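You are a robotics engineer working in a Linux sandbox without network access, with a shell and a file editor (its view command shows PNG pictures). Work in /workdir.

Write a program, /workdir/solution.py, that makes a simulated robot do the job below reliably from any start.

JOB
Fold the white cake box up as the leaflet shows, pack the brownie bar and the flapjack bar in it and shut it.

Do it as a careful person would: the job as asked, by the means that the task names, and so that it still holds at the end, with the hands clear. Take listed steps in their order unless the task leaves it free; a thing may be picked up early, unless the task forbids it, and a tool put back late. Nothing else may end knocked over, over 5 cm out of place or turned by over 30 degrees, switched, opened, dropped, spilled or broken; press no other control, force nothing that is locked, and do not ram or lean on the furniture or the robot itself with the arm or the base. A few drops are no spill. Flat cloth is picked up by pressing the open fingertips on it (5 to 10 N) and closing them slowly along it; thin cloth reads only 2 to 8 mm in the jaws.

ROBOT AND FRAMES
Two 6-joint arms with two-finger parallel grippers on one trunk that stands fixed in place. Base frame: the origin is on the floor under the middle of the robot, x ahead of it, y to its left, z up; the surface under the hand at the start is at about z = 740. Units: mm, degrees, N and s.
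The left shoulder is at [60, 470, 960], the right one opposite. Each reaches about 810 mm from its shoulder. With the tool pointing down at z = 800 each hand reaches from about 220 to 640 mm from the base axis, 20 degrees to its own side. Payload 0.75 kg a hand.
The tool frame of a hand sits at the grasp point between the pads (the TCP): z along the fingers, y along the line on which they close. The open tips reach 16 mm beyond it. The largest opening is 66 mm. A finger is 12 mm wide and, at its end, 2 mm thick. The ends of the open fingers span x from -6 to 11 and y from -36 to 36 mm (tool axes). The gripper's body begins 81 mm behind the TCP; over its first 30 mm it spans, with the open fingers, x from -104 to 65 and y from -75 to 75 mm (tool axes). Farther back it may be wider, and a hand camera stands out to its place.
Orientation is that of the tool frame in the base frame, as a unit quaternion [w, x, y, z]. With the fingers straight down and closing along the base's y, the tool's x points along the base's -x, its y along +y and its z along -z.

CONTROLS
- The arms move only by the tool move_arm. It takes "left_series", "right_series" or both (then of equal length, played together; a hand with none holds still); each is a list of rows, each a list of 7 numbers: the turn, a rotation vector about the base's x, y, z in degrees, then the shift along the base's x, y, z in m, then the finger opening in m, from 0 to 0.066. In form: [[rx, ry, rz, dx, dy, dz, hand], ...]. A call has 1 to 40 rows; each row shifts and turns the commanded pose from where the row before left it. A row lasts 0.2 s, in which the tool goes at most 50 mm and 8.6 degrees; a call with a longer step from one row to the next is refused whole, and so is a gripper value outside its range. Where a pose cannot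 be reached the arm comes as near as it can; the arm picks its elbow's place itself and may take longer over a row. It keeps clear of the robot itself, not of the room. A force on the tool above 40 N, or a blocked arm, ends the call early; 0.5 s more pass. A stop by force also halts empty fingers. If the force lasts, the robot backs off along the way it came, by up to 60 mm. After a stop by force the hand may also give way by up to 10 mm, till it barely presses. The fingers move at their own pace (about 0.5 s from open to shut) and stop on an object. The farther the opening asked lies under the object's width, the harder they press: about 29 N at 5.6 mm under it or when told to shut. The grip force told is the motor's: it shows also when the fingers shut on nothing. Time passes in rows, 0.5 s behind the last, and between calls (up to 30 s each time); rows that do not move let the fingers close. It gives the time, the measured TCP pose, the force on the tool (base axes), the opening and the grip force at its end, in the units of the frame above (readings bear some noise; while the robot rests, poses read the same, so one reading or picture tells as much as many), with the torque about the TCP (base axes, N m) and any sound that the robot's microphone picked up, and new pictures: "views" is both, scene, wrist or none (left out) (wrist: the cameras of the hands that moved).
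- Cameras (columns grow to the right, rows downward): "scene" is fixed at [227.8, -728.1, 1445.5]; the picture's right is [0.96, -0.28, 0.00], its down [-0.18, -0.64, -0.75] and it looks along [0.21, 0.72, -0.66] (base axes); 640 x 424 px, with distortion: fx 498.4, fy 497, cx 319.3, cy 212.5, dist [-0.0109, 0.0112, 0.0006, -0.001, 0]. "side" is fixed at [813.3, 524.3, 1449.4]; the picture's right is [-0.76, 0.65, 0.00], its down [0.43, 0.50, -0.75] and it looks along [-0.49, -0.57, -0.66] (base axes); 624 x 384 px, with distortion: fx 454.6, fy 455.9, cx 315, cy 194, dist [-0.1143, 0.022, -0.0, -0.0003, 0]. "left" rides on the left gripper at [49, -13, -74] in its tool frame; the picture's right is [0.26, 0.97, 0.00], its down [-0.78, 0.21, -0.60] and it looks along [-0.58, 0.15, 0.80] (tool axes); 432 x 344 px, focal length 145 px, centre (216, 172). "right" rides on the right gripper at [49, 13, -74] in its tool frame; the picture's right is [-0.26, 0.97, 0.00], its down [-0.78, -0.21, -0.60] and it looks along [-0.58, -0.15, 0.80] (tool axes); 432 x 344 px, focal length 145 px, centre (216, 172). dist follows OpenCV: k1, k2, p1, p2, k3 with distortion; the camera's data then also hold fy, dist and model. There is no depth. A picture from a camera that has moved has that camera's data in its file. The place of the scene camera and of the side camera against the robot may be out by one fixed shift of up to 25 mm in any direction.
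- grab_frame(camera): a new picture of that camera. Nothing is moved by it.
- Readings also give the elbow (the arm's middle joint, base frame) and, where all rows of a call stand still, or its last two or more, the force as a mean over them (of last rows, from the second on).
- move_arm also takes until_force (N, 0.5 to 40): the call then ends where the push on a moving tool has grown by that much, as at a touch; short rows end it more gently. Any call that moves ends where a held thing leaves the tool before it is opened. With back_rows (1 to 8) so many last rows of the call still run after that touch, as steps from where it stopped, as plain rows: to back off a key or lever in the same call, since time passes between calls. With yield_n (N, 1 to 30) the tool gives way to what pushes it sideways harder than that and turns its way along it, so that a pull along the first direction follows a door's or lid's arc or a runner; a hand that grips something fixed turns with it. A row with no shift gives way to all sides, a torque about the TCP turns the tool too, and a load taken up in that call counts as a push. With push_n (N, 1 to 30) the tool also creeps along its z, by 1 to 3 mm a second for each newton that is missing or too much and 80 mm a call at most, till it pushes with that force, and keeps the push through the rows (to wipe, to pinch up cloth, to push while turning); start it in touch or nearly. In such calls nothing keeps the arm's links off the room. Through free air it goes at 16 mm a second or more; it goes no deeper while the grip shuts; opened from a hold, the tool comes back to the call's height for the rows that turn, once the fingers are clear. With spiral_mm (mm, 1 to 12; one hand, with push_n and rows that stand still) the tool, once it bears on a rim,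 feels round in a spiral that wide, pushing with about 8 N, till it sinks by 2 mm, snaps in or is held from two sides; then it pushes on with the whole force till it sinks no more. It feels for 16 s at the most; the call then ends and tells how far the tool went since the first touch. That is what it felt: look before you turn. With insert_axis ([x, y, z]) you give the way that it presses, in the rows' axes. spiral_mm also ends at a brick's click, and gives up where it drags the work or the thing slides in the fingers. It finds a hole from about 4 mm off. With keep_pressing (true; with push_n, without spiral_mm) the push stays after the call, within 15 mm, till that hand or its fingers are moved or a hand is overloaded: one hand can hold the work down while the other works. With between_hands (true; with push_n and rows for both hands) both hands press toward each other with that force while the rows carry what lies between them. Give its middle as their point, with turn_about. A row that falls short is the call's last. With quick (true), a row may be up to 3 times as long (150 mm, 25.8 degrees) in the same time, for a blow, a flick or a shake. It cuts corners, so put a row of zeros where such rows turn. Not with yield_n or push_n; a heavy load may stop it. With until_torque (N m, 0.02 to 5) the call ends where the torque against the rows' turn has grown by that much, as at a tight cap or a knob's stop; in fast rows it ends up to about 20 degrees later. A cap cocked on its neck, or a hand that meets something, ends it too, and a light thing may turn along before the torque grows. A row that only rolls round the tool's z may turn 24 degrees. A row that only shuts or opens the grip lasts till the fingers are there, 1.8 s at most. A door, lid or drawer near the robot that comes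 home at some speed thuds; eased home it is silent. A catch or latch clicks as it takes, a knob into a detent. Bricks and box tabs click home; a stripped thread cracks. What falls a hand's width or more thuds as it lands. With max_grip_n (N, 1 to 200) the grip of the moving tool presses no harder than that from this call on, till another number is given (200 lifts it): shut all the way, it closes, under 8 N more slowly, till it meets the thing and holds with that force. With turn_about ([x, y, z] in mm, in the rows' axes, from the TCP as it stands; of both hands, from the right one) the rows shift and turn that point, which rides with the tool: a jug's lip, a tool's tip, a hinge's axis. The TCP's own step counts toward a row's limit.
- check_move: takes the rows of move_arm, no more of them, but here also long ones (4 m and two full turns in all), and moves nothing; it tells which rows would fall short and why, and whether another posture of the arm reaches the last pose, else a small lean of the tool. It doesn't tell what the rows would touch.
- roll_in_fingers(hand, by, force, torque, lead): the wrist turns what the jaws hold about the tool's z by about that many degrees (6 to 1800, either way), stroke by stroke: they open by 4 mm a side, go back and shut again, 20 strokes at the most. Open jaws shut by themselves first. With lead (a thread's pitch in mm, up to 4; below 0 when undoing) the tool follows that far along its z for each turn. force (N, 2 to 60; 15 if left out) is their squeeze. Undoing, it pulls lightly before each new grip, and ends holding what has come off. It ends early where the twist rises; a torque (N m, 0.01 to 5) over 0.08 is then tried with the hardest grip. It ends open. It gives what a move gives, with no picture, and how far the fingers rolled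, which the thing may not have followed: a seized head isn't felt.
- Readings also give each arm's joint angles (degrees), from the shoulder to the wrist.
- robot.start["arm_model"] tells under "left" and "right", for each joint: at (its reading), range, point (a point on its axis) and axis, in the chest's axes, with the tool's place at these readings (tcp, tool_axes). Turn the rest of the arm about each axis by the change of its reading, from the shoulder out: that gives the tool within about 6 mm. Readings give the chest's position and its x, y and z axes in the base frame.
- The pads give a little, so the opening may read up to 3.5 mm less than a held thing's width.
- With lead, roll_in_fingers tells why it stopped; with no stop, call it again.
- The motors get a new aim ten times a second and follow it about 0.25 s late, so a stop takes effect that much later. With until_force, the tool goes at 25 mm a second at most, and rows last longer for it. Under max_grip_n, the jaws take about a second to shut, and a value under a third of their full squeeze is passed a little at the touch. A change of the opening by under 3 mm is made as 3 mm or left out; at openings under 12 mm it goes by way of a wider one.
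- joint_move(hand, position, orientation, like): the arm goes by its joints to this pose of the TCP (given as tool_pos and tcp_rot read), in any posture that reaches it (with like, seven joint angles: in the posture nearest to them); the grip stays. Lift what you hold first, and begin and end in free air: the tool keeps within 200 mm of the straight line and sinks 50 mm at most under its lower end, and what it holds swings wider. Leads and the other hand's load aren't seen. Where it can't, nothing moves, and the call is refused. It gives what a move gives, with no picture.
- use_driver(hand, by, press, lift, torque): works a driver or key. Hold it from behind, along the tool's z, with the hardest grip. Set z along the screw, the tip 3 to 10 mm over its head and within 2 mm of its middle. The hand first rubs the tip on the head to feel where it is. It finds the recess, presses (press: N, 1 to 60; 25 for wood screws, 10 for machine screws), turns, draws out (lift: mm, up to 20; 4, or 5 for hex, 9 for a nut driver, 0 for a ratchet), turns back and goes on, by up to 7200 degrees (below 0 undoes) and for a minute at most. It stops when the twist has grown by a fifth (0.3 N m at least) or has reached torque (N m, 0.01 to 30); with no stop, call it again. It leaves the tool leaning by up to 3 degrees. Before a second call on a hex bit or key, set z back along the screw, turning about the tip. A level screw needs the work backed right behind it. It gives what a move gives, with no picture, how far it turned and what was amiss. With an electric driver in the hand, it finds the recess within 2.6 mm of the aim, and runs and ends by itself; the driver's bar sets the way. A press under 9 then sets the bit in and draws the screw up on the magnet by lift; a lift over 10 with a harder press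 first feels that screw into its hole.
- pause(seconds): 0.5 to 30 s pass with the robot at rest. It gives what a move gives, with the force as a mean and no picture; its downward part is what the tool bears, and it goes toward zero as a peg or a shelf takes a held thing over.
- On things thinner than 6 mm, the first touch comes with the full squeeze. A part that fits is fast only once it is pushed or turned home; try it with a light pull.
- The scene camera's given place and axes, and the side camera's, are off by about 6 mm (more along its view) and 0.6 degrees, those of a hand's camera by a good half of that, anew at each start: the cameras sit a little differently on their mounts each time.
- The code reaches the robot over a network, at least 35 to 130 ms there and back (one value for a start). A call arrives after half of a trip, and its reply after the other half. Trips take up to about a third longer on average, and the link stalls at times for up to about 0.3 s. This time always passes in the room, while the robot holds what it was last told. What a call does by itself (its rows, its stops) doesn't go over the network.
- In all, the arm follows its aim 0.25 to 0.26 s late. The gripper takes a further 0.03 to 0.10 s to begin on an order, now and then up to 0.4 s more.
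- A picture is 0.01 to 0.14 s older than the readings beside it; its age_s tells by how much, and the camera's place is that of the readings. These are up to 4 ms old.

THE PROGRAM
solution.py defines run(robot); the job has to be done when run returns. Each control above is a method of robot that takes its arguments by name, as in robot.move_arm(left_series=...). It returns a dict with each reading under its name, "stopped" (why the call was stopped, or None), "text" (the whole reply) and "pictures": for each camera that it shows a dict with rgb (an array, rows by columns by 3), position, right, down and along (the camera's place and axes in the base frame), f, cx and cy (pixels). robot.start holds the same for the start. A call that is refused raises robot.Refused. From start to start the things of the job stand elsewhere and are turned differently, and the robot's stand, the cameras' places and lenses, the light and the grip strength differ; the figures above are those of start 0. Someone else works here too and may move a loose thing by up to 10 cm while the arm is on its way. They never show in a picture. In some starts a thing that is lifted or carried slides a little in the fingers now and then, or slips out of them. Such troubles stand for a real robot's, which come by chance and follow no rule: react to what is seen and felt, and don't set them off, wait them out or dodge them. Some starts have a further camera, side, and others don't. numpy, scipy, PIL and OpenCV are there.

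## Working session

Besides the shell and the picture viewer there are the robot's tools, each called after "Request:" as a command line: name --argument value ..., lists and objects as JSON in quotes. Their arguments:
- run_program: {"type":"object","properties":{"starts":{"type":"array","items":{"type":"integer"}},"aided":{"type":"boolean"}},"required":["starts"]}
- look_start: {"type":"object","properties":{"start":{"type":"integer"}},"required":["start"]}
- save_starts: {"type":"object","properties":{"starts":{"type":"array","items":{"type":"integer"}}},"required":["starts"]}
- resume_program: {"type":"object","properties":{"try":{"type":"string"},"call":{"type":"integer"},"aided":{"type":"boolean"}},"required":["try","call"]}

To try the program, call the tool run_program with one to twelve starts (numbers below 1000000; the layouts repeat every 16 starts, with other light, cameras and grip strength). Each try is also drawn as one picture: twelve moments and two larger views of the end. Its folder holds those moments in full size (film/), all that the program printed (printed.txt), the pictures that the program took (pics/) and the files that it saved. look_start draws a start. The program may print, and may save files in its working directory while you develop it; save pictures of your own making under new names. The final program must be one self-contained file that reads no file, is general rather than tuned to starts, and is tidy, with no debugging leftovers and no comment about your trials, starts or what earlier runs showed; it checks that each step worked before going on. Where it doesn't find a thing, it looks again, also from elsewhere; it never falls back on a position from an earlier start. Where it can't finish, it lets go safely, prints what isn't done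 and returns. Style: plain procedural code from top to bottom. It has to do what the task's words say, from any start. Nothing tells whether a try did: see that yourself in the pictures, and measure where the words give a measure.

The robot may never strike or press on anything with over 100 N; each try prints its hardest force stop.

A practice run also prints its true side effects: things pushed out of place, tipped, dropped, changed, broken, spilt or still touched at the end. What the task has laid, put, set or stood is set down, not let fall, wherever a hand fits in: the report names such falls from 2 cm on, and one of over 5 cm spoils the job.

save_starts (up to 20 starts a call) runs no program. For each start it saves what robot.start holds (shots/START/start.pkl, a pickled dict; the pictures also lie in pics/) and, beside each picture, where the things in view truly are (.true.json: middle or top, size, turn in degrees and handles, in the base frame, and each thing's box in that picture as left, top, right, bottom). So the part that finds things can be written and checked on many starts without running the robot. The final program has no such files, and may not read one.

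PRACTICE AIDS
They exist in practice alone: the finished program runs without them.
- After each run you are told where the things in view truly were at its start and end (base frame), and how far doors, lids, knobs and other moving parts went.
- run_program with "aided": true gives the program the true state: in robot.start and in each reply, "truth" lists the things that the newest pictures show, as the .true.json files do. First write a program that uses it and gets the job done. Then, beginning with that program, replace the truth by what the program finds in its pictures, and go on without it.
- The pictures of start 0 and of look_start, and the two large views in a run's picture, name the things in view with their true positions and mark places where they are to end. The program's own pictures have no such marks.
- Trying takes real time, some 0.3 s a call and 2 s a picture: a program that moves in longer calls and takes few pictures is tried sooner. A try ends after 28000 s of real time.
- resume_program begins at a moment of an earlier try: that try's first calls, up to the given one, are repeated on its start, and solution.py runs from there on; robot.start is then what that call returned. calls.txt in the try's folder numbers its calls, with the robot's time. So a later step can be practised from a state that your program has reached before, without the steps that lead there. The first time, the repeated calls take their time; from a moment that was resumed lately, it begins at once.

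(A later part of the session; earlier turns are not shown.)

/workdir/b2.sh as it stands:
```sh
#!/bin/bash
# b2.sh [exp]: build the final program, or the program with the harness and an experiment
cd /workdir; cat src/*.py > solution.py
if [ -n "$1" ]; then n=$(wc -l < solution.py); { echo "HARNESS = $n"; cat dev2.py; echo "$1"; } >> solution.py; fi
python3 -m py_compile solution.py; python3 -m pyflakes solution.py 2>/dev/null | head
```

```bash
cd /workdir; cat src/4fold.py
```

```text
# ---------------------------------------------------------------- flaps

# For each flap: the point of its crease at which it is lifted, and its length from there.
FLAPS = {("side", -1): ((-81.5, -55), 53.5), ("side", 1): ((81.5, -55), 53.5), "inner": ((0, 146.3), 52.5),
         ("wing", -1): ((-77.1, -245), 45.3), ("wing", 1): ((77.1, -245), 45.3), "flap": ((0, -303), 44.9)}


def hold(hand, along, lean=0.65):
    """Keep the card down with the shut fingertips, at this place on its middle line."""
    if state[hand]["push"].any() and np.linalg.norm(tip_of(hand) - to_base(state["box"], (0, along, 0))) < 20:
        return
    z, y = ((0.1, -lean, -1), -ALONG_X) if hand == "left" else ((0, lean, -1), ALONG_X)
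    let_go(hand)
    travel(hand, at((0, along, 16), z, y))
    locate_box()
    move(**{hand: at((0, along, 16), z, y)})
    settle(hand, within=2, tries=1)
    move(**{hand: at((0, along, 2), z, y)}, step=4, free=False)
    to_spare = 33 - bear(hand, 12 * DOWN)
    bear(hand, min(20, 12 + to_spare) * DOWN)


def lift_flap(name):
    """Pin the card beside a crease with one fingertip, take the flat flap's edge on the other pad, and tip the hand.

    The hand lands with its weight on the outer tip, which slides along the table to the edge as the tilt is eased."""
    (hinge, length), outward, shift = FLAPS[name], PANELS[name][1], np.zeros(3)
    hand, pin, angle = ("left", 4.5, 33.5) if name == "inner" else ("right", min(12.0, 61 - length), 36.5)
    y, wide = ALONG_Y if outward[1] else -ALONG_X, length + pin + 5
    tilt = state["tilts"].get(name, 2.35 + 0.1 * pin + 0.15 * outward[0])
    # The joints' friction adds to the press at a near flap and takes from it at a far one.
    light, firm = 18 + 4 * outward[0], 25 + 5 * outward[0]

    def fingers(tipped, height, opening, press=0.0, width=None):
        z = DOWN + np.tan(np.radians(tipped)) * outward
        p, R, _ = at([*hinge, height] - pin * outward, z, y, width or opening, -np.sign(outward @ y))
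        return p + shift, R, opening, press * DOWN

    def pinch(tipped, press, opening=length - 8):
        return fingers(tipped, 2, opening, press, length + pin * np.cos(np.radians(tipped)))

    def inner_tip():
        return from_base(state["box"], tip_of(hand)) @ outward - state[hand]["width"] / 2

    if hand == "right":
        rest("left")
    travel(hand, fingers(-tilt, 25, wide), 70)
    locate_box()
    move(**{hand: fingers(-tilt, 14, wide)})
    for _ in range(4):
        settle(hand)
        move(**{hand: [fingers(-tilt, 2, wide), fingers(-tilt, 2, wide, light)]}, step=4, free=False)
        off = (miss_of(hand) + shift) * [1, 1, 0]
        if abs(off @ place_of(state["box"])[1] @ outward) < 2:
            break
        shift -= 0.8 * off
        move(**{hand: [fingers(-tilt, 3, wide), fingers(-tilt, 14, wide)]}, step=4, free=False)
    else:
        return False
    landed = inner_tip()
    move(**{hand: [pinch(a - tilt, light) for a in (0, 0, *np.linspace(0, 1.6, 14))]}, free=False, max_grip_n=6)
    skidded = inner_tip() - landed > pin / 2 + 2
    tipping = [pinch(a, light) for a in (-1, 0, 1, 2.5)] + [pinch(a, firm) for a in np.linspace(4, angle, 10)]
    squeeze = move(**{hand: tipping}, free=False, max_grip_n=9)[hand + "_grip_force"]
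    easing = [pinch(angle, 8, state[hand]["width"] + 3), fingers(angle, 3, wide - 4, 4), fingers(angle, 10, wide)]
    move(**{hand: easing}, step=8, free=False, max_grip_n=200)
    move(**{hand: fingers(angle / 2, 70, 66)}, step=15)
    state["folds"][name] = 17 if squeeze > 3 else 5
    if squeeze > 3 or locate_box(name) > 10:
        return True
    state["tilts"][name] = np.clip(tilt + (-0.5 if skidded else 0.4), 1.5, 5.0)
    return False


def pad_by(hinge, outward, y, opening=66, tilt=5.0):
    """Waypoints for the pad of an open hand beside a flap: by distance outward from its hinge, height and push."""
    def pad(distance, height, push=(0, 0)):
        z = DOWN - np.tan(np.radians(tilt)) * outward
        pose = at([*hinge, height] + distance * outward, z, y, opening, np.sign(outward @ y))
        return *pose, place_of(state["box"])[1] @ (push[0] * outward - push[1] * DOWN)

    return pad


def fold_over(pad, length, angle, push):
    """Catch the lifted edge of a flap on the right pad, lead it over to an angle and let the crease set there."""
    def over(a, force):
        c, s = np.cos(np.radians(a)), np.sin(np.radians(a))
        return pad((length - 9) * c + 1.5 * s, 1.5 + (length - 9) * s - 1.5 * c, (-force * s, force * c))

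    travel("right", pad(length + 8, 14), 75)
    move(right=[pad(length + 8, 1), pad(length - 2, 1)], step=8, free=False)
    arc = [over(a, max(0, a - 70) / 18) for a in (10, 25, 45, 70, 90, 105, 125, 140) if a < angle - 8]
    move(right=arc + [over(angle - 8, push)], step=5, free=False)
    dwell(2)
    move(right=over(angle, push), step=2, free=False)
    dwell()
    move(right=[over(angle - 20, 0), over(angle - 55, 0), pad(35, length + 15)], step=10)


def fold_flap(name):
    """Bend a side or a lid wing so far that it springs back to square.

    The lid's flap is bent less: its spring against the front wall is what keeps the lid shut."""
    (hinge, length), outward = FLAPS[name], PANELS[name][1]
    enough = 55 if name == "flap" else 80
    if locate_box(name) < enough:
        if state["folds"][name] < 12 and state["attempt"] and not lift_flap(name):
            return False
        if name == "flap":
            hold("left", -185, 0.55)
            fold_over(pad_by(hinge, outward, ALONG_Y, 25, 35), length, 115, 3)
        elif name[0] == "wing":
            hold("left", -185, 0.55)
            fold_over(pad_by((hinge[0], -268), outward, ALONG_X), length, 152 - 3 * outward[0], 7)
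        else:
            hold("left", 35)
            fold_over(pad_by(hinge, outward, ALONG_X), length, 158, 7)
            state["folds"].update({("ear", name[1], end): -32 for end in (-1, 1)})
        locate_box(name)
    return state["folds"][name] >= enough


# ---------------------------------------------------------------- ears

def fold_ear(side, end):
    """Sweep an ear round with the inner finger, well past square, while the outer finger backs the side wall."""
    def fingers(inner, outer, along, height, lean=0.8):
        z = (-0.012 * max(0, inner - 105) * (side < 0), -lean * end, -1)
        return at((side * (inner + outer) / 2, end * (83.2 + along), height), z, -end * ALONG_X, outer - inner)

    def sweep(a, outer=0, lean=0.8):
        across, along = 45 * np.sin(np.radians(a)), 45 * np.cos(np.radians(a))
        inner = 82.7 - across + 1.5 * np.sign(along)
        return fingers(inner, max(inner, outer), along + 7, 13 + across * (0.12 if a <= 90 else 0.08), lean)

    hand, name = "left" if end > 0 else "right", ("ear", side, end)
    hold(*(("right", -25) if end > 0 else ("left", 100)))
    travel(hand, fingers(130, 130, 95, 45), 90)
    locate_box()
    move(**{hand: [fingers(130, 130, 72, 15), fingers(130, 130, 46, 13)]}, step=10)
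    to_square = [sweep(-10), sweep(10), sweep(30, 70), sweep(50, 92), sweep(70, 99), sweep(88, 99, 0.55)]
    beyond = [sweep(a, outer, 0.3) for a, outer in ((105, 96), (120, 88), (135, 85), (149 if end > 0 else 157, 85))]
    move(**{hand: to_square}, step=8, free=False)
    brush(hand, beyond, step=6)
    dwell()
    move(**{hand: [fingers(inner, 85, -30, 15, 0.3) for inner in (47, 38, 29, 20, 17, 17)]}, free=False)
    reply = move(**{hand: [fingers(22, 88, -33, 25, 0.3), fingers(24, 90, -30, 75, 0.3)]}, step=15, views="wrist")
    state["folds"][name] = read_ear(views_in(reply)[0], name)
    return state["folds"][name] >= 80 - 2 * state["attempt"]


# ---------------------------------------------------------------- the front wall

def jaws(lower, upper, push=(0, 0)):
    """Waypoint of the left hand with its two fingertips at these (Y, Z) in the middle of the box."""
    across = np.subtract(lower, upper)
    pose = at((0, *np.add(lower, upper) / 2), (0, across[1], -across[0]), (0, *across), np.linalg.norm(across))
    return *pose, place_of(state["box"])[1] @ [0, *push]


def raise_front():
    """Get a finger under the inner wall's lifted edge and lead the front wall up against the ears."""
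    if locate_box("front") < 20:
        hold("right", -25)
        if state["attempt"] and not lift_flap("inner"):
            return False
        pad = pad_by((0, 86.7), ALONG_Y, ALONG_Y, 52, 45)
        travel("left", pad(125, 35), 70)
        move(left=pad(122, 6), step=10, free=False)
        move(left=[pad(103, 4), pad(99, 14)], step=6, free=False)
        arc = ((93, 25), (90, 40), (88, 55), (88, 70), (88, 85), (88, 95))
        move(left=[pad(r * np.cos(np.radians(a)), r * np.sin(np.radians(a))) for r, a in arc], step=10, free=False)
        dwell(3)
        move(left=[pad(40, 85), pad(90, 90), pad(125, 90)], step=15)
        locate_box("front")
    return state["folds"]["front"] >= 20


def roll_front():
    """Stand the front wall up with one finger, roll its top and the inner wall over the ears with the other, and lock it."""
    def rising(angle, opening):
        angle, tilt = np.radians([angle, 48])
        upper = np.array([86.7 + 94 * np.cos(angle), 1.5 + 94 * np.sin(angle)])
        return jaws(upper + opening * np.array([np.cos(tilt), -np.sin(tilt)]), upper)

    if state["attempt"]:
        locate_box("front", "top", "inner")
    hold("right", -25)
    if state["attempt"] and state["folds"]["top"] + state["folds"]["inner"] > 58:
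        # The wall leans out with its top already hooked over, so the lower finger keeps low and close to it.
        travel("left", jaws((160, 32), (133, 90)), 80)
        path = [(108, 32, 83, 90), (87, 40, 64, 92), (86, 40, 54, 72), (87, 36, 46, 56), (89, 28, 45, 36)]
    else:
        travel("left", jaws((205.1, 69.9), (205, 70)), 70)
        move(left=jaws((185.1, 54.9), (185, 55)), step=15)
        move(left=[rising(35, 0.1), rising(55, 15), rising(70, 35), rising(85, 55)], step=10, free=False)
        path = [(110, 55, 68, 95), (98, 46, 52, 85), (95, 38, 42, 70), (94, 32, 39, 53), (94, 26, 44, 34)]
    for tips in path + [(92, 24, 50, 29), (91, 22, 56, 25), (91, 19, 63, 21), (90, 16, 70, 17)]:
        brush("left", [jaws(tips[:2], tips[2:])], step=6, degrees=4)
    squeezing = [(*at((0, y, 14), DOWN, ALONG_Y), 5 * DOWN) for y in (80, 82)]
    brush("left", squeezing, step=6, degrees=5, max_grip_n=4)
    state["folds"].update(front=90, top=90, inner=90)
    bear("right", 6 * DOWN)
    seat_tabs()
    rest(*HANDS)
    return locate_box("front", "top", "inner") > 78 and (state["clicks"] >= 2 or state["attempt"] >= 2)


def seat_tabs():
    """Pinch the inner wall against the front wall and draw it down till its tabs click into the floor.

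    If they are too tight for that, the right hand presses on the wall's top meanwhile.  At last that top is levelled."""
    def astride(y, height, tilt=0, opening=0, x=0):
        return at((x, y, height), (0, np.tan(np.radians(tilt)), -1), ALONG_Y, opening)

    def stroke(x):
        move(left=[(*astride(83, 12, x=x), 20 * DOWN), (*astride(83, 5, x=x), 24 * DOWN)], step=2, free=False)
        bear("left", np.zeros(3))

    def helping(x, y, height, press=0.0):
        z = (0.8, 0.35, -1)
        return *at((x, y, height), z, np.cross(ALONG_Y, z)), press * DOWN

    def rim(height, press=0.0):
        return *at((0, 82, height), DOWN, ALONG_X), press * DOWN

    for _ in range(6):
        grip("left", 0)
        move(left=astride(82, 15, -2), degrees=2, free=False)
        if state["left"]["width"] < 11:
            break
        grip("left", 45)
        move(left=astride(81, 14, 10, 45), free=False)
    if not 5 < state["left"]["width"] < 11:
        raise Failed("the inner wall doesn't lie against the front wall")
    grip("left", 0, 12)
    stroke(0)
    if state["clicks"] < 2:
        grip("left", 16)
        move(left=astride(83, 25, 0, 16, 40), step=8, free=False)
        grip("left", 0, 12)
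        let_go("right")
        travel("right", helping(-120, -10, 110))
        move(right=helping(-62, 80, 70), step=15)
        settle("right", within=1.5)
        move(right=[helping(-62, 80, 57), helping(-62, 80, 55, 22)], step=4, free=False)
        stroke(40)
        move(right=[helping(-62, 80, 57), helping(-64, 80, 72)], step=4, free=False)
        move(right=helping(-120, -10, 110), step=15)
    grip("left", 45)
    move(left=raised(state["left"]["goal"], 80), step=15)
    if state["clicks"] >= 2:
        move(left=[rim(80), rim(66)], step=15)
        move(left=[rim(57), rim(55, 20)], step=4, free=False)
        move(left=[rim(57), rim(68)], step=4, free=False)


# ---------------------------------------------------------------- sliding the half-folded box

def on_front(height, opening=0.0, tipped=0.0):
    """Waypoint of the left fingers astride the front wall, with the box tipped over its front edge."""
    R = turn([-np.radians(tipped), 0, 0])
    return at([0, 88.2, 0] + R @ [0, -4.8, height], R @ DOWN, ALONG_Y, opening)


def take_front(height, force):
    """Grip the rolled front wall with the left hand."""
    travel("left", on_front(75, 40), 90)
    locate_box()
    move(left=on_front(75, 40))
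    settle("left", within=2)
    move(left=on_front(height, 40), step=10)
    if not 5 < grip("left", 0, force) < 13:
        raise Failed("the front wall isn't between the fingers")


def shift_box(place):
    """Take the box by its rolled front wall and slide it to a place."""
    take_front(30, 15)
    state["box"] = place.copy()
    move(left=on_front(30), step=10, degrees=3)
    settle("left", within=2)
    grip("left", 40)
    move(left=on_front(90, 40), step=15)


def draw_box(place):
    """Slide the box to a place with a hand that holds it down."""
    hand, along = ("right", -25) if "front" in state["folds"] else ("left", 100)
    hold(hand, along)
    shift, (p, R) = np.array([*(place - state["box"])[:2], 0]), state[hand]["goal"]
    shift, force = shift + 6 * unit(shift), 8 * unit(shift) + 20 * DOWN     # the card trails the command
    move(**{hand: [(p, R, None, force), (p + shift, R, None, force), (p + shift, R, None, 20 * DOWN)]}, step=10, free=False)
    state["box"] = state["box"] + [*(tip_of(hand) - p - R @ TIP)[:2], 0]


def place_box(slack):
    """Bring the box to the place for the present part of the work, unless it lies there or its lid is already over."""
    place, degrees = state[state["part"]], 4 + slack / 2 if state["part"] == "lid" else 90
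    if not lies_at(place, 14 + slack, degrees):
        rest(*HANDS)
        if state["part"] != "lid":
            draw_box(place)
        elif "back" not in state["folds"] or locate_box("back", "lid") < 60:
            shift_box(place)
        rest(*HANDS)
        locate_box()
    return lies_at(place, 14 + slack, degrees)


def move_on(part):
    """Go over to the next part of the work, with the bars out of its way."""
    clear_bars()
    state["part"] = part
    return place_box(2 * state["attempt"])


# ---------------------------------------------------------------- the back wall and the lid

FROM_BEHIND = (0, 1, -1)    # the right fingers' direction when they work on the lid's outside


def on_panel(name, point, **folds):
    """Where a point of the flat blank lies in the box frame with some creases at other angles."""
    origin, axes = folded(BASE, {**state["folds"], **folds})[name]
    return origin + axes @ point - [0, 0, TABLE]


def raise_back():
    """Lead the back wall up to square by the lid's flap, then lay the lid out again for its wings to be folded.

    The back ears are nudged in first: the wall would wedge under one that stood out."""
    def fingers(back, lid, opening, finger):
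        point = on_panel("flap", (0, -325, 1.5 + 2.5 * finger), back=back, lid=lid)
        return at(np.maximum(point, [0, -400, 1 + 0.7 * opening * (finger > 0)]), FROM_BEHIND, ALONG_Y, opening, finger)

    def below(y, height):
        return at((0, y, height), FROM_BEHIND, ALONG_Y, 40, -1)

    if state["attempt"] and locate_box("flap") < 10 and not lift_flap("flap"):
        return False
    hold("left", 0)
    nudges = [at((x, y, 28), FROM_BEHIND, ALONG_Y) for x in (-48, 48) for y in (-112, -62, -112)]
    travel("right", nudges[0], 90)
    move(right=nudges, step=10, free=False)
    travel("right", below(-360, 25), 75)
    move(right=[below(-358, 5), below(-336, 3)], step=8, free=False)
    for back in (4, 10, 20, 30, 40, 50, 60, 70, 80, 90):
        move(right=fingers(back, min(20 + state["attempt"], 0.7 * back), 40, -1), step=12, free=False)
    risen = locate_box("back", "lid") > 70
    way_down = [fingers(70, 12, 40, -1), fingers(55, 8, 40, -1)] + [fingers(a, 0, 40, 1) for a in (45, 35, 25, 15)]
    move(right=way_down, step=25, free=False)
    move(right=[fingers(8, 0, 16, 1), fingers(0, 0, 16, 1)], step=10, free=False)
    state["folds"].update(back=1, lid=0)
    dwell()
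    hold("left", -185, 0.55)
    move(right=[below(-330, 2), below(-365, 4), below(-375, 50)], step=15, free=False)
    return risen


def behind_lid(back, lid, along=70.0):
    """Waypoint of the shut right fingertips on the outside of the lid."""
    return at(on_panel("lid", (0, -139.7 - along, -2), back=back, lid=lid), FROM_BEHIND, -ALONG_X)


def stand_lid():
    """Tip the box forward to get a finger under its lid, and set the back wall's crease so that the lid stays up."""
    rest(*HANDS)
    if locate_box("back", "lid") < 28:
        travel("right", at((0, -345, 15), FROM_BEHIND, -ALONG_X), 100)
        settle("right", within=2)
        take_front(25, 20)
        move(left=[on_front(25, 0, a) for a in (5, 10, 15, 20)], degrees=3, free=False)
        move(right=at((0, -275, 8), FROM_BEHIND, -ALONG_X), step=12, free=False)
        move(left=[on_front(25, 0, a) for a in (15, 10, 5, 0)], degrees=3, free=False)
        for arc in ((15, 25, 35, 45), (55, 65, 75, 85, 92)):
            move(right=[behind_lid(a, min(20, 0.5 * a), 135) for a in arc], step=15, free=False)
        dwell()
        move(right=[behind_lid(a, 8, 135) for a in (75, 60, 45, 30, 20)], step=20, free=False)
        grip("left", 40)
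        move(left=on_front(90, 40), right=drawn_back("right"), step=15)
        rest(*HANDS)
        locate_box("back", "lid")
    return state["folds"]["back"] >= 28


def lies_in_box(pose):
    return np.abs(from_base(state["box"], to_base(pose, BAR_OUTLINE))[:, :2]).max() < 88


def pack(name, along):
    """Lay a bar across the box's floor at this place."""
    views = views_in(rest(*HANDS, views="both"))
    locate_box()
    pose = find_bar(name, views)
    if not lies_in_box(pose):
        spot = np.array([*to_base(state["box"], (0, along, 0))[:2], state["box"][2] + 90])
        carry_bar(name, pose, [spot], CARD, 72)
    score, pose = search_bar(overlook(state["box"]), name, state["box"], CARD)
    return score > 0.4 and lies_in_box(pose)


def lead_lid():
    """With the left fingers on the rim, push the back wall up and the lid over till its flap nears the front wall."""
    def rim(y, height, press=0.0):
        return *at((0, y, height), (0.1, -1, -1), -ALONG_X), press * DOWN

    travel("left", rim(84, 70), 110)
    locate_box()
    move(left=rim(84, 70))
    settle("left", within=2)
    move(left=[rim(84, 58), rim(84, 56, 12)], step=4, free=False)
    travel("right", behind_lid(20, 0, 120), 120)
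    move(right=behind_lid(20, 0))
    settle("right", within=2)
    move(right=[behind_lid(a, min(20, 0.3 * a)) for a in (35, 45, 55, 65, 75, 85, 91)], step=20, free=False)
    for arc in ((30, 36), (42, 48), (55, 62)):
        move(right=[behind_lid(91, a) for a in arc], step=8, free=False)
    move(left=[rim(84, 58), rim(90, 62), rim(150, 90), rim(150, 150)], step=12, free=False)


def tuck_flap():
    """With the right fingers behind the box, pinch the flap in over the lid's corner and press the lid home."""
    def corner(lid, flap, gap=0.0):
        return jaws(on_panel("flap", (0, -334, -gap), back=89, lid=lid, flap=flap)[1:],
                    on_panel("lid", (0, -278, -gap), back=89, lid=lid)[1:])

    def behind(y, height):
        return at((0, y, height), FROM_BEHIND, -ALONG_X)

    p, R, opening, _ = corner(69, 70, 8)
    move(left=swing("left", (p - 25 * R[:, 2], R, opening)), right=behind_lid(91, 65), step=20)
    settle("left", within=1.5)
    move(left=corner(69, 70), step=5, free=False)
    move(right=[behind_lid(91, 55), behind(-104, 72), behind(-102, 36), behind(-91, 36)], step=10, free=False)
    for lid, flap in ((69, 82), (69, 93), (69, 104), (69, 116), (73, 116), (77, 116)):
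        move(left=corner(lid, flap), step=3, degrees=3, free=False)
    down = [jaws((82, 62), (46, 84)), jaws((83, 61), (48, 72)), jaws((82.5, 59), (50, 59))]
    move(left=down, step=3, degrees=3, free=False)
    move(left=jaws((82.5, 55), (50, 55), (0, -12)), step=3, free=False)
    dwell()
    move(left=[jaws((82.5, 58), (50, 58)), jaws((82.5, 100), (50, 100))], right=[behind(-105, 40), behind(-130, 80)],
         step=8, free=False)


def is_shut():
    rest(*HANDS)
    return locate_box("back", "lid") + state["folds"]["lid"] > 172


def shut():
    if not is_shut():
        lead_lid()
        tuck_flap()
        state["folds"].update(back=88, lid=92, flap=87)
        dwell(5)
        return is_shut()
    return True
```

```bash
cd /workdir; cat src/5run.py; cat dev2.py; tail -40 runs/124_start139/out.txt | cut -c1-220
```

```text
# ---------------------------------------------------------------- the job

ATTEMPTS = 12
# Each part of the job with its steps; a step looks first, acts, and returns whether it has worked.
JOB = [("finding the flat box", [(calibrate, SURVEY[::2]), (choose_places,)]),
       ("sliding it to where both hands reach it", [(bring_blank,), (calibrate, SURVEY), (move_on, "sides")]),
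       ("raising its sides", [(step, ("side", side)) for step in (lift_flap, fold_flap) for side in (-1, 1)]),
       ("folding its ears in", [(fold_ear, 1, -1), (fold_ear, -1, -1), (move_on, "front"),
                                (fold_ear, 1, 1), (fold_ear, -1, 1)]),
       ("raising its front wall", [(lift_flap, "inner"), (lift_flap, "inner"), (raise_front,)]),
       ("locking its inner wall", [(roll_front,)]),
       ("raising its back wall", [(move_on, "lid"), (lift_flap, ("wing", -1)), (lift_flap, ("wing", 1)),
                                  (lift_flap, "flap"), (raise_back,)]),
       ("folding the lid's wings and flap", [(fold_flap, ("wing", -1)), (fold_flap, ("wing", 1)), (fold_flap, "flap"),
                                             (stand_lid,)]),
       ("packing the brownie bar", [(pack, "brownie", 22)]),
       ("packing the flapjack bar", [(pack, "flapjack", -40)]),
       ("shutting the box", [(shut,)])]


def back_off():
    """Let go of whatever the fingers touch, and take both hands out of the way."""
    for _ in range(3):
        try:
            low = [hand for hand in HANDS if tip_of(hand)[2] < TABLE + 200]
            for hand in low:
                bear(hand, np.zeros(3))
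                grip(hand, min(66, state[hand]["width"] + 15) if state[hand]["width"] > 2 else 0)
            if low:
                move(**{hand: drawn_back(hand) for hand in low}, step=12)
            rest(*HANDS)
            return
        except (Failed, state["robot"].Refused) as trouble:
            print("Backing off:", trouble)


def carry_out(step, *arguments):
    """Repeat a step till it has worked; back off whenever it is cut short, and put the box back if it was pushed away."""
    state["firmness"] = 1.0
    for state["attempt"] in range(ATTEMPTS):
        try:
            if state["part"]:
                place_box(max(-6, 12 - 4 * state["attempt"]))
            if step(*arguments):
                return True
        except (Failed, state["robot"].Refused) as trouble:
            print("Cut short:", trouble)
            back_off()
            if "sides" in state:
                find_box_again()
    return False


def run(robot):
    set_up(robot)
    for index, (_, steps) in enumerate(JOB):
        if not all(carry_out(*step) for step in steps):
            back_off()
            print("Not done: " + ", ".join(part for part, _ in JOB[index:]) + ".")
            return
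    print("The box is folded, packed and shut.")


# ---------------------------------------------------------------- development harness
import pickle, time
np.set_printoptions(precision=1, suppress=True, linewidth=250)
OUT = open('out.txt', 'w'); LOG = []; NCALL = [0]; TRUTH = {}; KEEP = [True]; PEAK = [0, '']; G = globals()
def say(*a):
    OUT.write(' '.join(f'{x:.2f}' if isinstance(x, (float, np.floating)) else str(x) for x in a) + '\n'); OUT.flush()
def truth(r):
    t = r.get('truth', [])
    if isinstance(t, dict): t = t['things']
    return {a['name'].replace('white cake box ', '').replace('white cake ', ''): a for a in t}
SHORT = {'right side': 'RS', 'left side': 'LS', 'right front ear': 'RFE', 'left front ear': 'LFE', 'right back ear': 'RBE', 'left back ear': 'LBE', 'front wall': 'FW', 'wall top': 'WT', 'inner wall': 'IW', 'back wall': 'BW', 'lid': 'LID', 'right lid wing': 'RW', 'left lid wing': 'LW', 'lid flap': 'LF'}
NAME = {'RS': ('side', -1), 'LS': ('side', 1), 'RFE': ('ear', -1, 1), 'LFE': ('ear', 1, 1), 'RBE': ('ear', -1, -1), 'LBE': ('ear', 1, -1), 'FW': 'front', 'WT': 'top', 'IW': 'inner', 'BW': 'back', 'LID': 'lid', 'RW': ('wing', -1), 'LW': ('wing', 1), 'LF': 'flap'}
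BYNAME = {v: k for k, v in NAME.items()}; SHOWN = {}
def true_angles(): return {s: TRUTH[k]['now'] for k, s in SHORT.items() if k in TRUTH}
def changed():
    out = [(s, a) for s, a in true_angles().items() if abs(a - SHOWN.get(s, 0)) > 1.5]; SHOWN.update(out)
    return ' '.join(f'{s}={a:.0f}' for s, a in out)
def dbox():
    b = TRUTH.get('box')
    return f"dbox {np.r_[b['centre'][:2], (b['yaw'] + 360) % 360 - 180] - state.get('box', 0)}{' tilt %s' % b['tilt'] if b.get('tilt') else ''}" if b else ''
def where():
    import traceback
    return '>'.join(f'{f.name}:{f.lineno}' for f in traceback.extract_stack() if 'solution' in f.filename and f.lineno < HARNESS and f.name not in ('run', 'carry_out', 'send', 'move', '<genexpr>', '<module>'))
class Spy:
    def __init__(s, robot): s.robot = robot; s.start = s.last = s.arm = robot.start; s.Refused = robot.Refused
    def __getattr__(s, n):
        def f(**k):
            r = getattr(s.robot, n)(**k); NCALL[0] += 1
            if 'left_wrist_force' in r:
                s.arm = r
                for h in HANDS:
                    F = np.linalg.norm(r[h + '_wrist_force'])
                    if F > PEAK[0]: PEAK[:] = F, h[0] + ' ' + where()
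            if r.get('pictures'):
                TRUTH.update(truth(r))
                if KEEP[0]: LOG.append((NCALL[0], r, {h: state[h]['q'].copy() for h in HANDS}, state.get('box'), dict(state['folds']), where()))
            if r.get('stopped'): say('  STOP', NCALL[0], where(), r['stopped'][:95], *[np.round(r[h + '_wrist_force']) for h in HANDS])
            if r.get('heard'): say('  HEARD', NCALL[0], r['heard'], where())
            if 'short' in r.get('text', ''): say('  TEXT', NCALL[0], [l[:160] for l in r['text'].split('\n') if 'short' in l])
            s.last = r
            if HOOK[0] and n == 'move_arm': HOOK[0](r)
            return r
        return f
HOOK = [None]
def tell(tag, *hands, pic=False):
    if pic: state['robot'].grab_frame(camera='scene')
    B = place_of(state['box'])[1]; r = state['robot'].arm
    say(f"  #{NCALL[0]} {tag}", *[f"{h[0].upper()} tip={from_base(state['box'], tip_of(h))} miss={B.T @ miss_of(h)} F={(B.T @ r[h + '_wrist_force']).round()} w={state[h]['width']:.0f} g={r[h + '_grip_force']:.1f}" for h in hands], *([dbox(), changed()] if pic else []))
def trace(*names, pic=True, views=None):
    """Log the hands after each move that is made inside these functions."""
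    plain = G['move']
    def move(*a, **k):
        w = where(); on = any(n + ':' in w for n in names) and not any(n + ':' in w for n in ('travel', 'rest', 'settle'))
        if on and views and 'views' not in k: k['views'] = views
        r = plain(*a, **k)
        if on: tell(w.split('>')[-1], *[h for h in HANDS if k.get(h) is not None], pic=pic)
        return r
    G['move'] = move
def wrap(name, after):
    plain = G[name]
    def f(*a, **k):
        r = plain(*a, **k); after(r, *a, **k); return r
    f.__name__ = name; G[name] = f
SHARE = [0]
wrap('cover_of', lambda r, v, poses: SHARE.append(r[1][0] / (r[0][0] + r[1][0] + 0.02)) if len(poses) == 1 else None)
wrap('locate_box', lambda r, *c: say(f'  #{NCALL[0]} located', state['box'], dbox(), f'bare {SHARE[-1]:.3f}', *[f"{BYNAME[n]} {state['folds'][n]:.0f}/{true_angles().get(BYNAME[n], -99):.0f}" for n in c], '|', changed()))
wrap('read_ear', lambda r, v, n: say(f'  #{NCALL[0]} ear {BYNAME[n]} {r}/{true_angles().get(BYNAME[n], -99):.0f}'))
def _bar(r, views, name, *a):
    t = TRUTH.get(name + ' bar'); say(f'  #{NCALL[0]} bar', name, r[0], r[1], 'true', *([t['centre'], t['yaw'] % 180, t.get('tilt')] if t else []))
wrap('search_bar', _bar)
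wrap('plan_carry', lambda r, *a: say('  plan', r))
wrap('grip', lambda r, h, o, *f: say(f'  #{NCALL[0]} grip', where().split('>')[-1], r, state['robot'].arm[h + '_grip_force']) if o == 0 else None)
wrap('search_box', lambda r, *a: say('  SEARCH', state['box'], '->', r))
LIFT = ['']
def _tips(r, *a, **k):
    import sys
    f = sys._getframe(2)
    if f.f_code.co_name == 'lift_flap' and k.get('max_grip_n') in (6, 9):
        v = f.f_locals; LIFT[0] += f"[{v['inner_tip']() - v['landed']:.0f} w{state[v['hand']]['width'] - v['length']:.0f} g{r[v['hand'] + '_grip_force']:.0f}]"
wrap('move', _tips)
def _lift(r, n): say('  LIFT', BYNAME[n], r, LIFT[0], state['tilts'].get(n, '')); LIFT[0] = ''
wrap('lift_flap', _lift)
def print(*a): say('  PRINT', *[str(x)[:110] for x in a])
def save(name): pickle.dump((NCALL[0], {k: v for k, v in state.items() if k != 'robot'}), open(f'cp_{name}.pkl', 'wb'))
def label(step): return step[0].__name__ + ''.join(' ' + BYNAME.get(a, str(a)) for a in step[1:] if not isinstance(a, list))
def go(robot, checkpoint=None, last=99, first=None):
    robot = Spy(robot); start = 0
    if checkpoint:
        NCALL[0], d = pickle.load(open('/workdir/runs/%s/cp_%s.pkl' % checkpoint, 'rb')); state.update({'rolled': False, 'part': None, 'tilts': {}, **d}); state['robot'] = robot; [state[h]['range'].__setitem__((2, 0), 0.35) for h in HANDS]; start = checkpoint[1] + 1
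    else: set_up(robot)
    steps = [s for _, part in JOB for s in part]
    try:
        for i, step in list(enumerate(steps))[start if first is None else first:last + 1]:
            def logged(*a, f=G[step[0].__name__]):
                if state['attempt']: say('  RETRY', label(step), state['attempt'])
                return f(*a)
            PEAK[0] = 0; t = time.process_time(); ok = carry_out(logged, *step[1:]); robot.grab_frame(camera='scene'); save(i)
            say('STEP', i, label(step), 'ok' if ok else 'FAILED', f"call {NCALL[0]} t={robot.arm['t']:.0f} cpu={time.process_time() - t:.0f} peak {PEAK[0]:.0f} {PEAK[1]} |", changed(), *([state[p] for p in WORK] if i == 1 else []))
            if not ok: back_off(); break
    finally:
        say('END', ' '.join(f'{s}={a:.0f}' for s, a in true_angles().items()), *[from_base((*TRUTH['box']['centre'][:2], TRUTH['box']['yaw'] + 180), np.array(TRUTH[b + ' bar']['centre'], float)).round() for b in BARS if b + ' bar' in TRUTH])
        save('end'); pickle.dump(LOG, open('log.pkl', 'wb'))
def any_resume(robot, runs, step, last):
    """Find the checkpoint that belongs to this resumed start by its time."""
    t = robot.pause(seconds=0.5)['t'] - 0.7
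    best = min(runs, key=lambda r: abs(t - float([l for l in open(f'/workdir/runs/{r}/out.txt') if l.startswith(f'STEP {step} ')][0].split('t=')[1].split()[0])))
    say('CP', best, t); go(robot, (best, step), last=last)
def snap(tag, *hands):
    r = state['robot']; r.grab_frame(camera='scene'); r.grab_frame(camera='right'); a = true_angles()
    def tips(h):
        p, R = true_pose(state[h], state[h]['q']); w = state[h]['width'] / 2
        return ' '.join(str(from_base(state['box'], p + R @ (TIP + [0, s * w, 0]))[1:].round()) for s in (1, -1))
    say(f"  #{NCALL[0]} {tag} L {tips('left')} w={state['left']['width']:.0f} g={r.arm['left_grip_force']:.0f} F={np.round(r.arm['left_wrist_force'])} R={np.round(r.arm['right_wrist_force'])}", *[f"{k}={a[k]:.0f}" for k in ('FW', 'WT', 'IW')], dbox())
def trace_roll():
    def after(r, *a, **k):
        w = where()
        if 'roll_front' in w and not any(n + ':' in w for n in ('travel', 'rest', 'settle', 'hold')): snap(w.split('>', 1)[-1])
    wrap('move', after); wrap('grip', after)
  #331 roll_front:1203 L [184.  56.] [184.  56.] w=0 g=26 F=[-11.   6.   6.] R=[ 4.  5. 21.] FW=44 WT=1 IW=23 dbox [ 2.6  1.8 -0.5]
  #334 roll_front:1204 L [133.  56.] [96. 97.] w=55 g=0 F=[-10.  10.   6.] R=[ 4.  4. 22.] FW=74 WT=3 IW=27 dbox [ 2.6  1.8 -0.5]
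  #337 brush:257 L [111.  57.] [69. 97.] w=58 g=0 F=[-11.  12.   4.] R=[ 3.  4. 22.] FW=88 WT=4 IW=29 dbox [ 2.6  1.8 -0.5]
  #340 brush:257 L [100.  48.] [53. 88.] w=61 g=0 F=[-12.  12.   5.] R=[ 4.  3. 22.] FW=90 WT=10 IW=42 dbox [ 2.6  1.8 -0.5]
  #343 brush:257 L [96. 42.] [44. 74.] w=61 g=0 F=[-13.  14.   6.] R=[ 2.  4. 22.] FW=90 WT=16 IW=58 dbox [ 2.6  0.8 -0.5]
  #346 brush:257 L [94. 37.] [40. 58.] w=58 g=0 F=[-13.  15.   4.] R=[ 3.  4. 22.] FW=90 WT=17 IW=78 dbox [ 2.6  0.8 -0.5]
  #349 brush:257 L [93. 32.] [43. 40.] w=51 g=0 F=[-13.  17.   4.] R=[ 2.  3. 21.] FW=90 WT=16 IW=101 dbox [ 2.6  0.8 -0.5]
  #352 brush:257 L [90. 30.] [50. 35.] w=40 g=1 F=[-8. 12.  5.] R=[ 3.  2. 22.] FW=88 WT=14 IW=112 dbox [ 2.6  0.8 -0.5]
  #355 brush:257 L [90. 28.] [56. 31.] w=34 g=1 F=[-12.  17.   5.] R=[ 3.  3. 22.] FW=88 WT=14 IW=124 dbox [ 2.6  0.8 -0.5]
  #358 brush:257 L [92. 23.] [63. 26.] w=28 g=0 F=[ 1. -3.  5.] R=[ 3.  2. 23.] FW=90 WT=13 IW=137 dbox [ 2.6  0.8 -0.5]
  #361 brush:257 L [88. 23.] [67. 24.] w=21 g=10 F=[-14.  16.   7.] R=[ 3.  3. 23.] FW=90 WT=19 IW=136 dbox [ 2.6  0.8 -0.5]
  #364 brush:257 L [88. 23.] [67. 24.] w=21 g=5 F=[ 4. -8. -3.] R=[ 1.  3. 22.] FW=90 WT=20 IW=136 dbox [ 2.6  0.8 -0.5]
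  #366 grip seat_tabs:1236 13.90 28.80
  #368 seat_tabs:1236 L [88. 24.] [74. 24.] w=14 g=29 F=[ 0. -3.  0.] R=[ 3.  1. 11.] FW=91 WT=39 IW=130 dbox [ 2.6  0.8 -0.5]
  #371 seat_tabs:1237 L [87. 23.] [79. 23.] w=9 g=33 F=[ 0. -1. -5.] R=[ 3.  2. 12.] FW=91 WT=54 IW=124 dbox [ 2.6  0.8 -0.5]
  #372 grip seat_tabs:1244 9.20 13.80
  #374 seat_tabs:1244 L [88. 23.] [78. 23.] w=9 g=14 F=[-4.  4. -7.] R=[ 4.  3. 12.] FW=90 WT=56 IW=122 dbox [ 2.6  0.8 -0.5]
  #377 seat_tabs:1245>stroke:1225 L [88.  3.] [79.  3.] w=9 g=13 F=[ 10. -14.  21.] R=[ 3.  4. 10.] FW=90 WT=60 IW=120 dbox [ 2.6  0.8 -0.5]
  #381 seat_tabs:1247 L [92.  3.] [76.  3.] w=16 g=1 F=[-3.  2. -3.] R=[ 3.  3. 11.] FW=90 WT=54 IW=122 dbox [ 2.6  0.8 -0.5]
  #384 seat_tabs:1248 L [88. 27.] [72. 27.] w=16 g=1 F=[-22.  20.   3.] R=[ 2.  2. 11.] FW=90 WT=44 IW=122 dbox [ 2.6  0.8 -0.5]
  #385 grip seat_tabs:1249 11.20 10.00
  #387 seat_tabs:1249 L [87. 27.] [76. 27.] w=11 g=10 F=[-5.  2.  3.] R=[ 3.  2. 10.] FW=90 WT=48 IW=125 dbox [ 3.6  0.8 -0.5]
  #391 seat_tabs:1250>let_go:747 L [88. 27.] [79. 27.] w=9 g=10 F=[-7.  6.  3.] R=[10.  8. -8.] FW=90 WT=56 IW=122 dbox [ 5.6  1.8 -0.5]
  #395 seat_tabs:1252 L [88. 27.] [80. 27.] w=8 g=20 F=[-10.  11.   2.] R=[ -4. -14.   4.] FW=90 WT=59 IW=121 dbox [ 8.6  1.8 -0.5] tilt 1
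  #402 seat_tabs:1254 L [89. 27.] [80. 27.] w=8 g=19 F=[-6.  6.  2.] R=[ 1.  4. 26.] FW=90 WT=60 IW=120 dbox [ 8.6  1.8 -0.5]
  #405 seat_tabs:1255>stroke:1225 L [89. 19.] [80. 19.] w=9 g=21 F=[-10.  13.  33.] R=[ 2.  6. 25.] FW=90 WT=85 IW=95 dbox [ 8.6  1.8 -0.5]
  #409 seat_tabs:1256 L [91. 17.] [82. 17.] w=8 g=21 F=[-9.  8. -3.] R=[ 4. 13. -7.] FW=90 WT=92 IW=89 dbox [10.6  2.8  0.5]
  #412 seat_tabs:1257 L [90. 18.] [82. 18.] w=8 g=21 F=[-5.  6. -4.] R=[ 3. 12. -7.] FW=90 WT=92 IW=89 dbox [11.6  2.8  0.5]
  #415 seat_tabs:1258 L [108.  21.] [63. 21.] w=44 g=0 F=[-10.  12.  -2.] R=[ 3. 11. -6.] FW=90 WT=90 IW=89 dbox [11.6  2.8  0.5]
  #418 seat_tabs:1259 L [106.  85.] [62. 86.] w=44 g=0 F=[-2.  3. -9.] R=[ 3.  9. -5.] FW=90 WT=90 IW=89 dbox [11.6  2.8  0.5]
  #422 located [406.1 -32.3  -1.3] dbox [2.9 1.3 0.3] bare 0.004 FW 85/90 WT 84/90 IW 89/89 | RS=91 LS=91 RFE=90 LFE=90 RBE=86 LBE=86 FW=90 WT=90 IW=89
STEP 17 roll_front FAILED call 423 t=762 cpu=1 peak 37 l roll_front:1212>seat_tabs:1255>stroke:1225 | 
END RS=91 LS=91 RFE=90 LFE=90 RBE=86 LBE=86 FW=90 WT=90 IW=89 BW=0 LID=-0 RW=0 LW=0 LF=0 [ 29. 349.   9.] [132. 395.   9.]
```

```bash
cd /workdir; grep -E "STEP|STOP|LIFT" runs/120_start136/out.txt | cut -c1-200 | sed -n 15,40p; grep -n "" runs/120_start136/calls.txt | sed -n 405,432p | cut -c1-200
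```

```text
STEP 12 fold_ear 1 1 ok call 250 t=538 cpu=1 peak 25 r fold_ear:1155 | LFE=86
STEP 13 fold_ear -1 1 ok call 261 t=563 cpu=0 peak 25 r fold_ear:1153>dwell:283 | RFE=90
  LIFT IW True [4 w-1 g7][-0 w-3 g7] 
STEP 14 lift_flap IW ok call 278 t=591 cpu=0 peak 29 l lift_flap:1059 | IW=10
  LIFT IW True [0 w2 g5][-0 w-4 g7] 
STEP 15 lift_flap IW ok call 291 t=611 cpu=0 peak 29 l lift_flap:1071 | IW=18
STEP 16 raise_front ok call 304 t=630 cpu=1 peak 25 r raise_front:1181>dwell:283 | 
  STOP 313 roll_front:1209>brush:257 stopped in row 6 (right hand): the force on the tool passed its limit at 40 N (the readings are [ 2.  0. -1.] [-0. -3.  2.]
STEP 17 roll_front ok call 362 t=726 cpu=3 peak 25 r roll_front:1196>hold:1027>bear:270 | 
STEP 18 move_on LID ok call 382 t=757 cpu=1 peak 20 l move_on:1323>place_box:1313>shift_box:1287>take_front:1278 | 
  LIFT RW True [5 w6 g6][0 w3 g9] 
STEP 19 lift_flap RW ok call 394 t=779 cpu=0 peak 34 r lift_flap:1071 | RW=18
  LIFT LW True [2 w6 g6][-8 w3 g9] 
STEP 20 lift_flap LW ok call 410 t=803 cpu=0 peak 37 r lift_flap:1059 | LW=18
  STOP 420 lift_flap:1073 stopped in row 2 (right hand): the force on the tool passed its limit at 49 N (the readings are [ 2. -0.  2.] [-1. -2.  1.]
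  STOP 440 lift_flap:1073 stopped in row 2 (right hand): the force on the tool passed its limit at 44 N (the readings are [ 2. -1.  2.] [0. 1. 3.]
  LIFT LF True [6 w5 g7][1 w2 g7][5 w1 g6][1 w-3 g7][4 w-2 g8][2 w-8 g0] 
STEP 21 lift_flap LF ok call 465 t=884 cpu=3 peak 37 r lift_flap:1071 | 
STEP 22 raise_back ok call 506 t=962 cpu=1 peak 34 l raise_back:1364>hold:1027>bear:270 | 
STEP 23 fold_flap RW ok call 520 t=992 cpu=0 peak 25 l fold_flap:1122>fold_over:1098>travel:335 | 
STEP 24 fold_flap LW ok call 534 t=1018 cpu=0 peak 27 r fold_flap:1122>fold_over:1099 | 
STEP 25 fold_flap LF ok call 548 t=1046 cpu=0 peak 24 l fold_flap:1119>fold_over:1105 | 
STEP 26 stand_lid ok call 578 t=1107 cpu=2 peak 24 r stand_lid:1385 | 
STEP 27 pack brownie 22 ok call 595 t=1136 cpu=0 peak 15 l pack:1407>overlook:827>travel:335 | BW=41
STEP 28 pack flapjack -40 ok call 615 t=1171 cpu=1 peak 18 l pack:1406>carry_bar:904>set_down:868 | 
STEP 29 shut ok call 657 t=1254 cpu=2 peak 23 l shut:1462>tuck_flap:1448 | 
405:405 790.9 s move_arm
406:406 794.9 s move_arm
407:407 799.2 s move_arm
408:408 801.2 s move_arm
409:409 802.8 s move_arm
410:410 802.9 s grab_frame
411:411 804.1 s move_arm
412:412 808.1 s move_arm
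413:413 808.2 s grab_frame
414:414 808.3 s grab_frame
415:415 808.5 s grab_frame
416:416 809.6 s move_arm
417:417 811.8 s move_arm
418:418 815.8 s move_arm
419:419 819.4 s move_arm
420:420 820.3 s move_arm
421:421 821.7 s move_arm
422:422 822.7 s move_arm
423:423 824.1 s move_arm
424:424 825.3 s move_arm
425:425 827.7 s move_arm
426:426 831.5 s move_arm
427:427 831.6 s grab_frame
428:428 831.8 s grab_frame
429:429 831.9 s grab_frame
430:430 833.9 s move_arm
431:431 837.5 s move_arm
432:432 837.6 s grab_frame
```

```bash
cd /workdir; grep -E "HEARD|STEP|RETRY|STOP" runs/124_start139/out.txt | cut -c1-200; echo; grep -E "HEARD|STEP 1[678]|RETRY|STOP" runs/120_start139/out.txt | cut -c1-200; echo; tail -3 solution.py; ls runs/124_start139; cat runs/124_start139/printed.txt | tail; for d in runs/12[0]_* runs/118_*; do echo $d $(grep -c HEARD.*click $d/out.txt); grep HEARD $d/out.txt | cut -c1-170; done
```

```text
STEP 17 roll_front FAILED call 423 t=762 cpu=1 peak 37 l roll_front:1212>seat_tabs:1255>stroke:1225 | 

  RETRY bring_blank 1
  STOP 272 lift_flap:1071 stopped in row 15 (left hand): the force on the tool passed its limit at 40 N (the readings are [  9. -13.   2.] [ 1. -0.  3.]
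  RETRY lift_flap IW 1
STEP 16 raise_front ok call 327 t=680 cpu=1 peak 27 r raise_front:1172>hold:1027>bear:270 | 
  RETRY roll_front 1
  RETRY roll_front 2
  RETRY roll_front 3
  RETRY roll_front 4
  RETRY roll_front 5
  STOP 549 roll_front:1207>brush:257 stopped in row 4 (left hand): the force on the tool passed its limit at 40 N (the readings are  [0. 1. 6.] [3. 0. 3.]
  RETRY roll_front 6
  HEARD 612 click, click roll_front:1212>seat_tabs:1255>stroke:1226>bear:270
STEP 17 roll_front ok call 624 t=1165 cpu=13 peak 34 l roll_front:1207>brush:257 | 
STEP 18 move_on LID ok call 644 t=1196 cpu=1 peak 19 l move_on:1323>place_box:1313>shift_box:1289 | 

    wrap('move', after); wrap('grip', after)
def run(robot):
    G["ATTEMPTS"] = 1; trace_roll(); go(robot, ("120_start139", 16), last=17)
calls.txt
cp_17.pkl
cp_end.pkl
film
film.png
log.pkl
out.txt
pics
printed.txt
solution.py
runs/120_start135 1
  HEARD 311 click, click roll_front:1212>seat_tabs:1245>stroke:1225
runs/120_start136 1
  HEARD 349 click, click roll_front:1212>seat_tabs:1245>stroke:1225
runs/120_start137 1
  HEARD 324 click, click roll_front:1212>seat_tabs:1255>stroke:1225
runs/120_start138 0
runs/120_start139 1
  HEARD 612 click, click roll_front:1212>seat_tabs:1255>stroke:1226>bear:270
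runs/120_start140 1
  HEARD 330 click, click roll_front:1212>seat_tabs:1245>stroke:1225
runs/120_start143 1
  HEARD 303 click, click roll_front:1212>seat_tabs:1255>stroke:1225
runs/120_start150 1
  HEARD 334 click, click roll_front:1212>seat_tabs:1245>stroke:1225
runs/118_start127 1
  HEARD 412 click, click roll_front:1209>seat_tabs:1251
runs/118_start128 1
  HEARD 310 click, click roll_front:1209>seat_tabs:1242>stroke:1222
runs/118_start129 1
  HEARD 309 click, click roll_front:1209>seat_tabs:1242>stroke:1222
runs/118_start130 1
  HEARD 315 click, click roll_front:1209>seat_tabs:1242>stroke:1222
runs/118_start131 1
  HEARD 310 click, click roll_front:1209>seat_tabs:1242>stroke:1222
runs/118_start132 1
  HEARD 338 click, click roll_front:1209>seat_tabs:1252>stroke:1222
runs/118_start133 1
  HEARD 310 click, click roll_front:1209>seat_tabs:1242>stroke:1222
runs/118_start134 1
  HEARD 525 click, click roll_front:1209>seat_tabs:1252>stroke:1222
```

```bash
cd /workdir; grep -E "STEP 16" runs/120_start139/out.txt | cut -c1-80; ./b2.sh 'def run(robot):
    G["ATTEMPTS"] = 3; go(robot, ("120_start139", 16), last=17)'
```

```text
STEP 16 raise_front ok call 327 t=680 cpu=1 peak 27 r raise_front:1172>hold:1027
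```

Request:
resume_program --try "120_start139" --call 327 --aided true

```text
start 139: the program ran to its end; ended at 768 s after 47 calls; force stops 0; side effects: none; picture: runs/125_start139/film.png
truly, at the start (base frame, mm): white cake box middle [359.0, -59.0, 741.0], turned 158.0 degrees; brownie bar middle [312.0, 265.0, 749.0], turned 131.0 degrees; white cake box inside top [358.0, -61.0, 743.0], turned 158.0 degrees; flapjack bar middle [596.0, 224.0, 749.0], turned 162.0 degrees; white cake box right side middle [258.0, -18.0, 741.0], turned to -0.0 degrees (shut 90.0, open 0.0); white cake box right back ear middle [216.0, -122.0, 741.0], turned to 0.0 degrees (shut 90.0, open 0.0); white cake box right front ear middle [301.0, 86.0, 741.0], turned to -0.0 degrees (shut 90.0, open 0.0); white cake box back wall middle [315.0, -164.0, 741.0], turned to -0.0 degrees (shut 90.0, open 0.0); white cake box front wall middle [402.0, 45.0, 741.0], turned to -0.0 degrees (shut 90.0, open 0.0); white cake box wall top middle [413.0, 73.0, 741.0], turned to -0.0 degrees (shut 90.0, open 0.0); white cake box left side middle [459.0, -100.0, 741.0], turned to -0.0 degrees (shut 90.0, open 0.0); white cake box inner wall middle [424.0, 100.0, 741.0], turned to -0.0 degrees (shut 90.0, open 0.0); white cake box left back ear middle [416.0, -205.0, 741.0], turned to 0.0 degrees (shut 90.0, open 0.0); white cake box left front ear middle [501.0, 4.0, 741.0], turned to -0.0 degrees (shut 90.0, open 0.0); white cake box right lid wing middle [183.0, -230.0, 741.0], turned to 0.0 degrees (shut 90.0, open 0.0); white cake box lid middle [274.0, -264.0, 741.0], turned to -0.0 degrees (shut 90.0, open 0.0)
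truly, at the end (base frame, mm): white cake box middle [406.0, -32.0, 742.0], turned 178.0 degrees; brownie bar middle [444.0, 317.0, 749.0], turned 90.0 degrees; white cake box inside top [406.0, -34.0, 743.0], turned 178.0 degrees; flapjack bar middle [548.0, 362.0, 749.0], turned 89.0 degrees; white cake box lid flap middle [396.0, -357.0, 742.0], turned to 0.1 degrees (shut 90.0, open 0.0); white cake box right lid wing middle [302.0, -254.0, 742.0], turned to 0.1 degrees (shut 90.0, open 0.0); white cake box lid middle [399.0, -253.0, 741.0], turned to 0.1 degrees (shut 90.0, open 0.0); white cake box left lid wing middle [497.0, -260.0, 742.0], turned to 0.1 degrees (shut 90.0, open 0.0); white cake box back wall middle [403.0, -145.0, 742.0], turned to -0.1 degrees (shut 90.0, open 0.0); white cake box right back ear middle [351.0, -117.0, 768.0], turned to 84.6 degrees (shut 90.0, open 0.0); white cake box left back ear middle [455.0, -120.0, 767.0], turned to 84.1 degrees (shut 90.0, open 0.0); white cake box wall top middle [409.0, 51.0, 794.0], turned to 92.4 degrees (shut 90.0, open 0.0); white cake box right front ear middle [357.0, 53.0, 768.0], turned to 89.6 degrees (shut 90.0, open 0.0); white cake box front wall middle [409.0, 55.0, 768.0], turned to 89.5 degrees (shut 90.0, open 0.0); white cake box inner wall middle [408.0, 47.0, 768.0], turned to 86.8 degrees (shut 90.0, open 0.0); white cake box right side middle [325.0, -30.0, 768.0], turned to 90.7 degrees (shut 90.0, open 0.0)
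truly, parts that move: white cake box right side turns from 90 (shut) to 0 (open) degrees: -0 at the start, -0 to 90.7 on the way, 90.7 at the end; white cake box right back ear turns from 90 (shut) to 0 (open) degrees: 0 at the start, 0 to 86.2 on the way, 84.6 at the end; white cake box right front ear turns from 90 (shut) to 0 (open) degrees: -0 at the start, -0 to 90.1 on the way, 89.6 at the end; white cake box back wall turns from 90 (shut) to 0 (open) degrees: -0 at the start, -0.6 to 0.3 on the way, -0.1 at the end; white cake box front wall turns from 90 (shut) to 0 (open) degrees: -0 at the start, -0 to 90.6 on the way, 89.5 at the end; white cake box wall top turns from 90 (shut) to 0 (open) degrees: -0 at the start, -0 to 94 on the way, 92.4 at the end; white cake box left side turns from 90 (shut) to 0 (open) degrees: -0 at the start, -0 to 91.9 on the way, 91.4 at the end; white cake box inner wall turns from 90 (shut) to 0 (open) degrees: -0 at the start, -0 to 136.5 on the way, 86.8 at the end
```

```bash
cd /workdir; cat runs/125_start139/out.txt | cut -c1-200
```

```text
  #342 grip seat_tabs:1236 14.60 29.80
  #346 grip seat_tabs:1236 11.00 28.80
  #348 grip seat_tabs:1244 8.50 14.60
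  #353 grip seat_tabs:1249 11.20 9.70
  HEARD 361 click, click roll_front:1212>seat_tabs:1255>stroke:1225
  #373 located [403.3 -33.4  -1.8] dbox [ 2.7  1.4 -0.2] bare 0.007 FW 83/90 WT 85/92 IW 89/87 | RS=91 RFE=90 RBE=85 LBE=84 FW=90 WT=92 IW=87
STEP 17 roll_front ok call 374 t=766 cpu=1 peak 37 l roll_front:1212>seat_tabs:1262 | 
END RS=91 RFE=90 RBE=85 LBE=84 FW=90 WT=92 IW=87 BW=-0 LID=0 RW=0 LW=0 LF=0 [ 26. 350.   9.] [128. 399.   9.]
```

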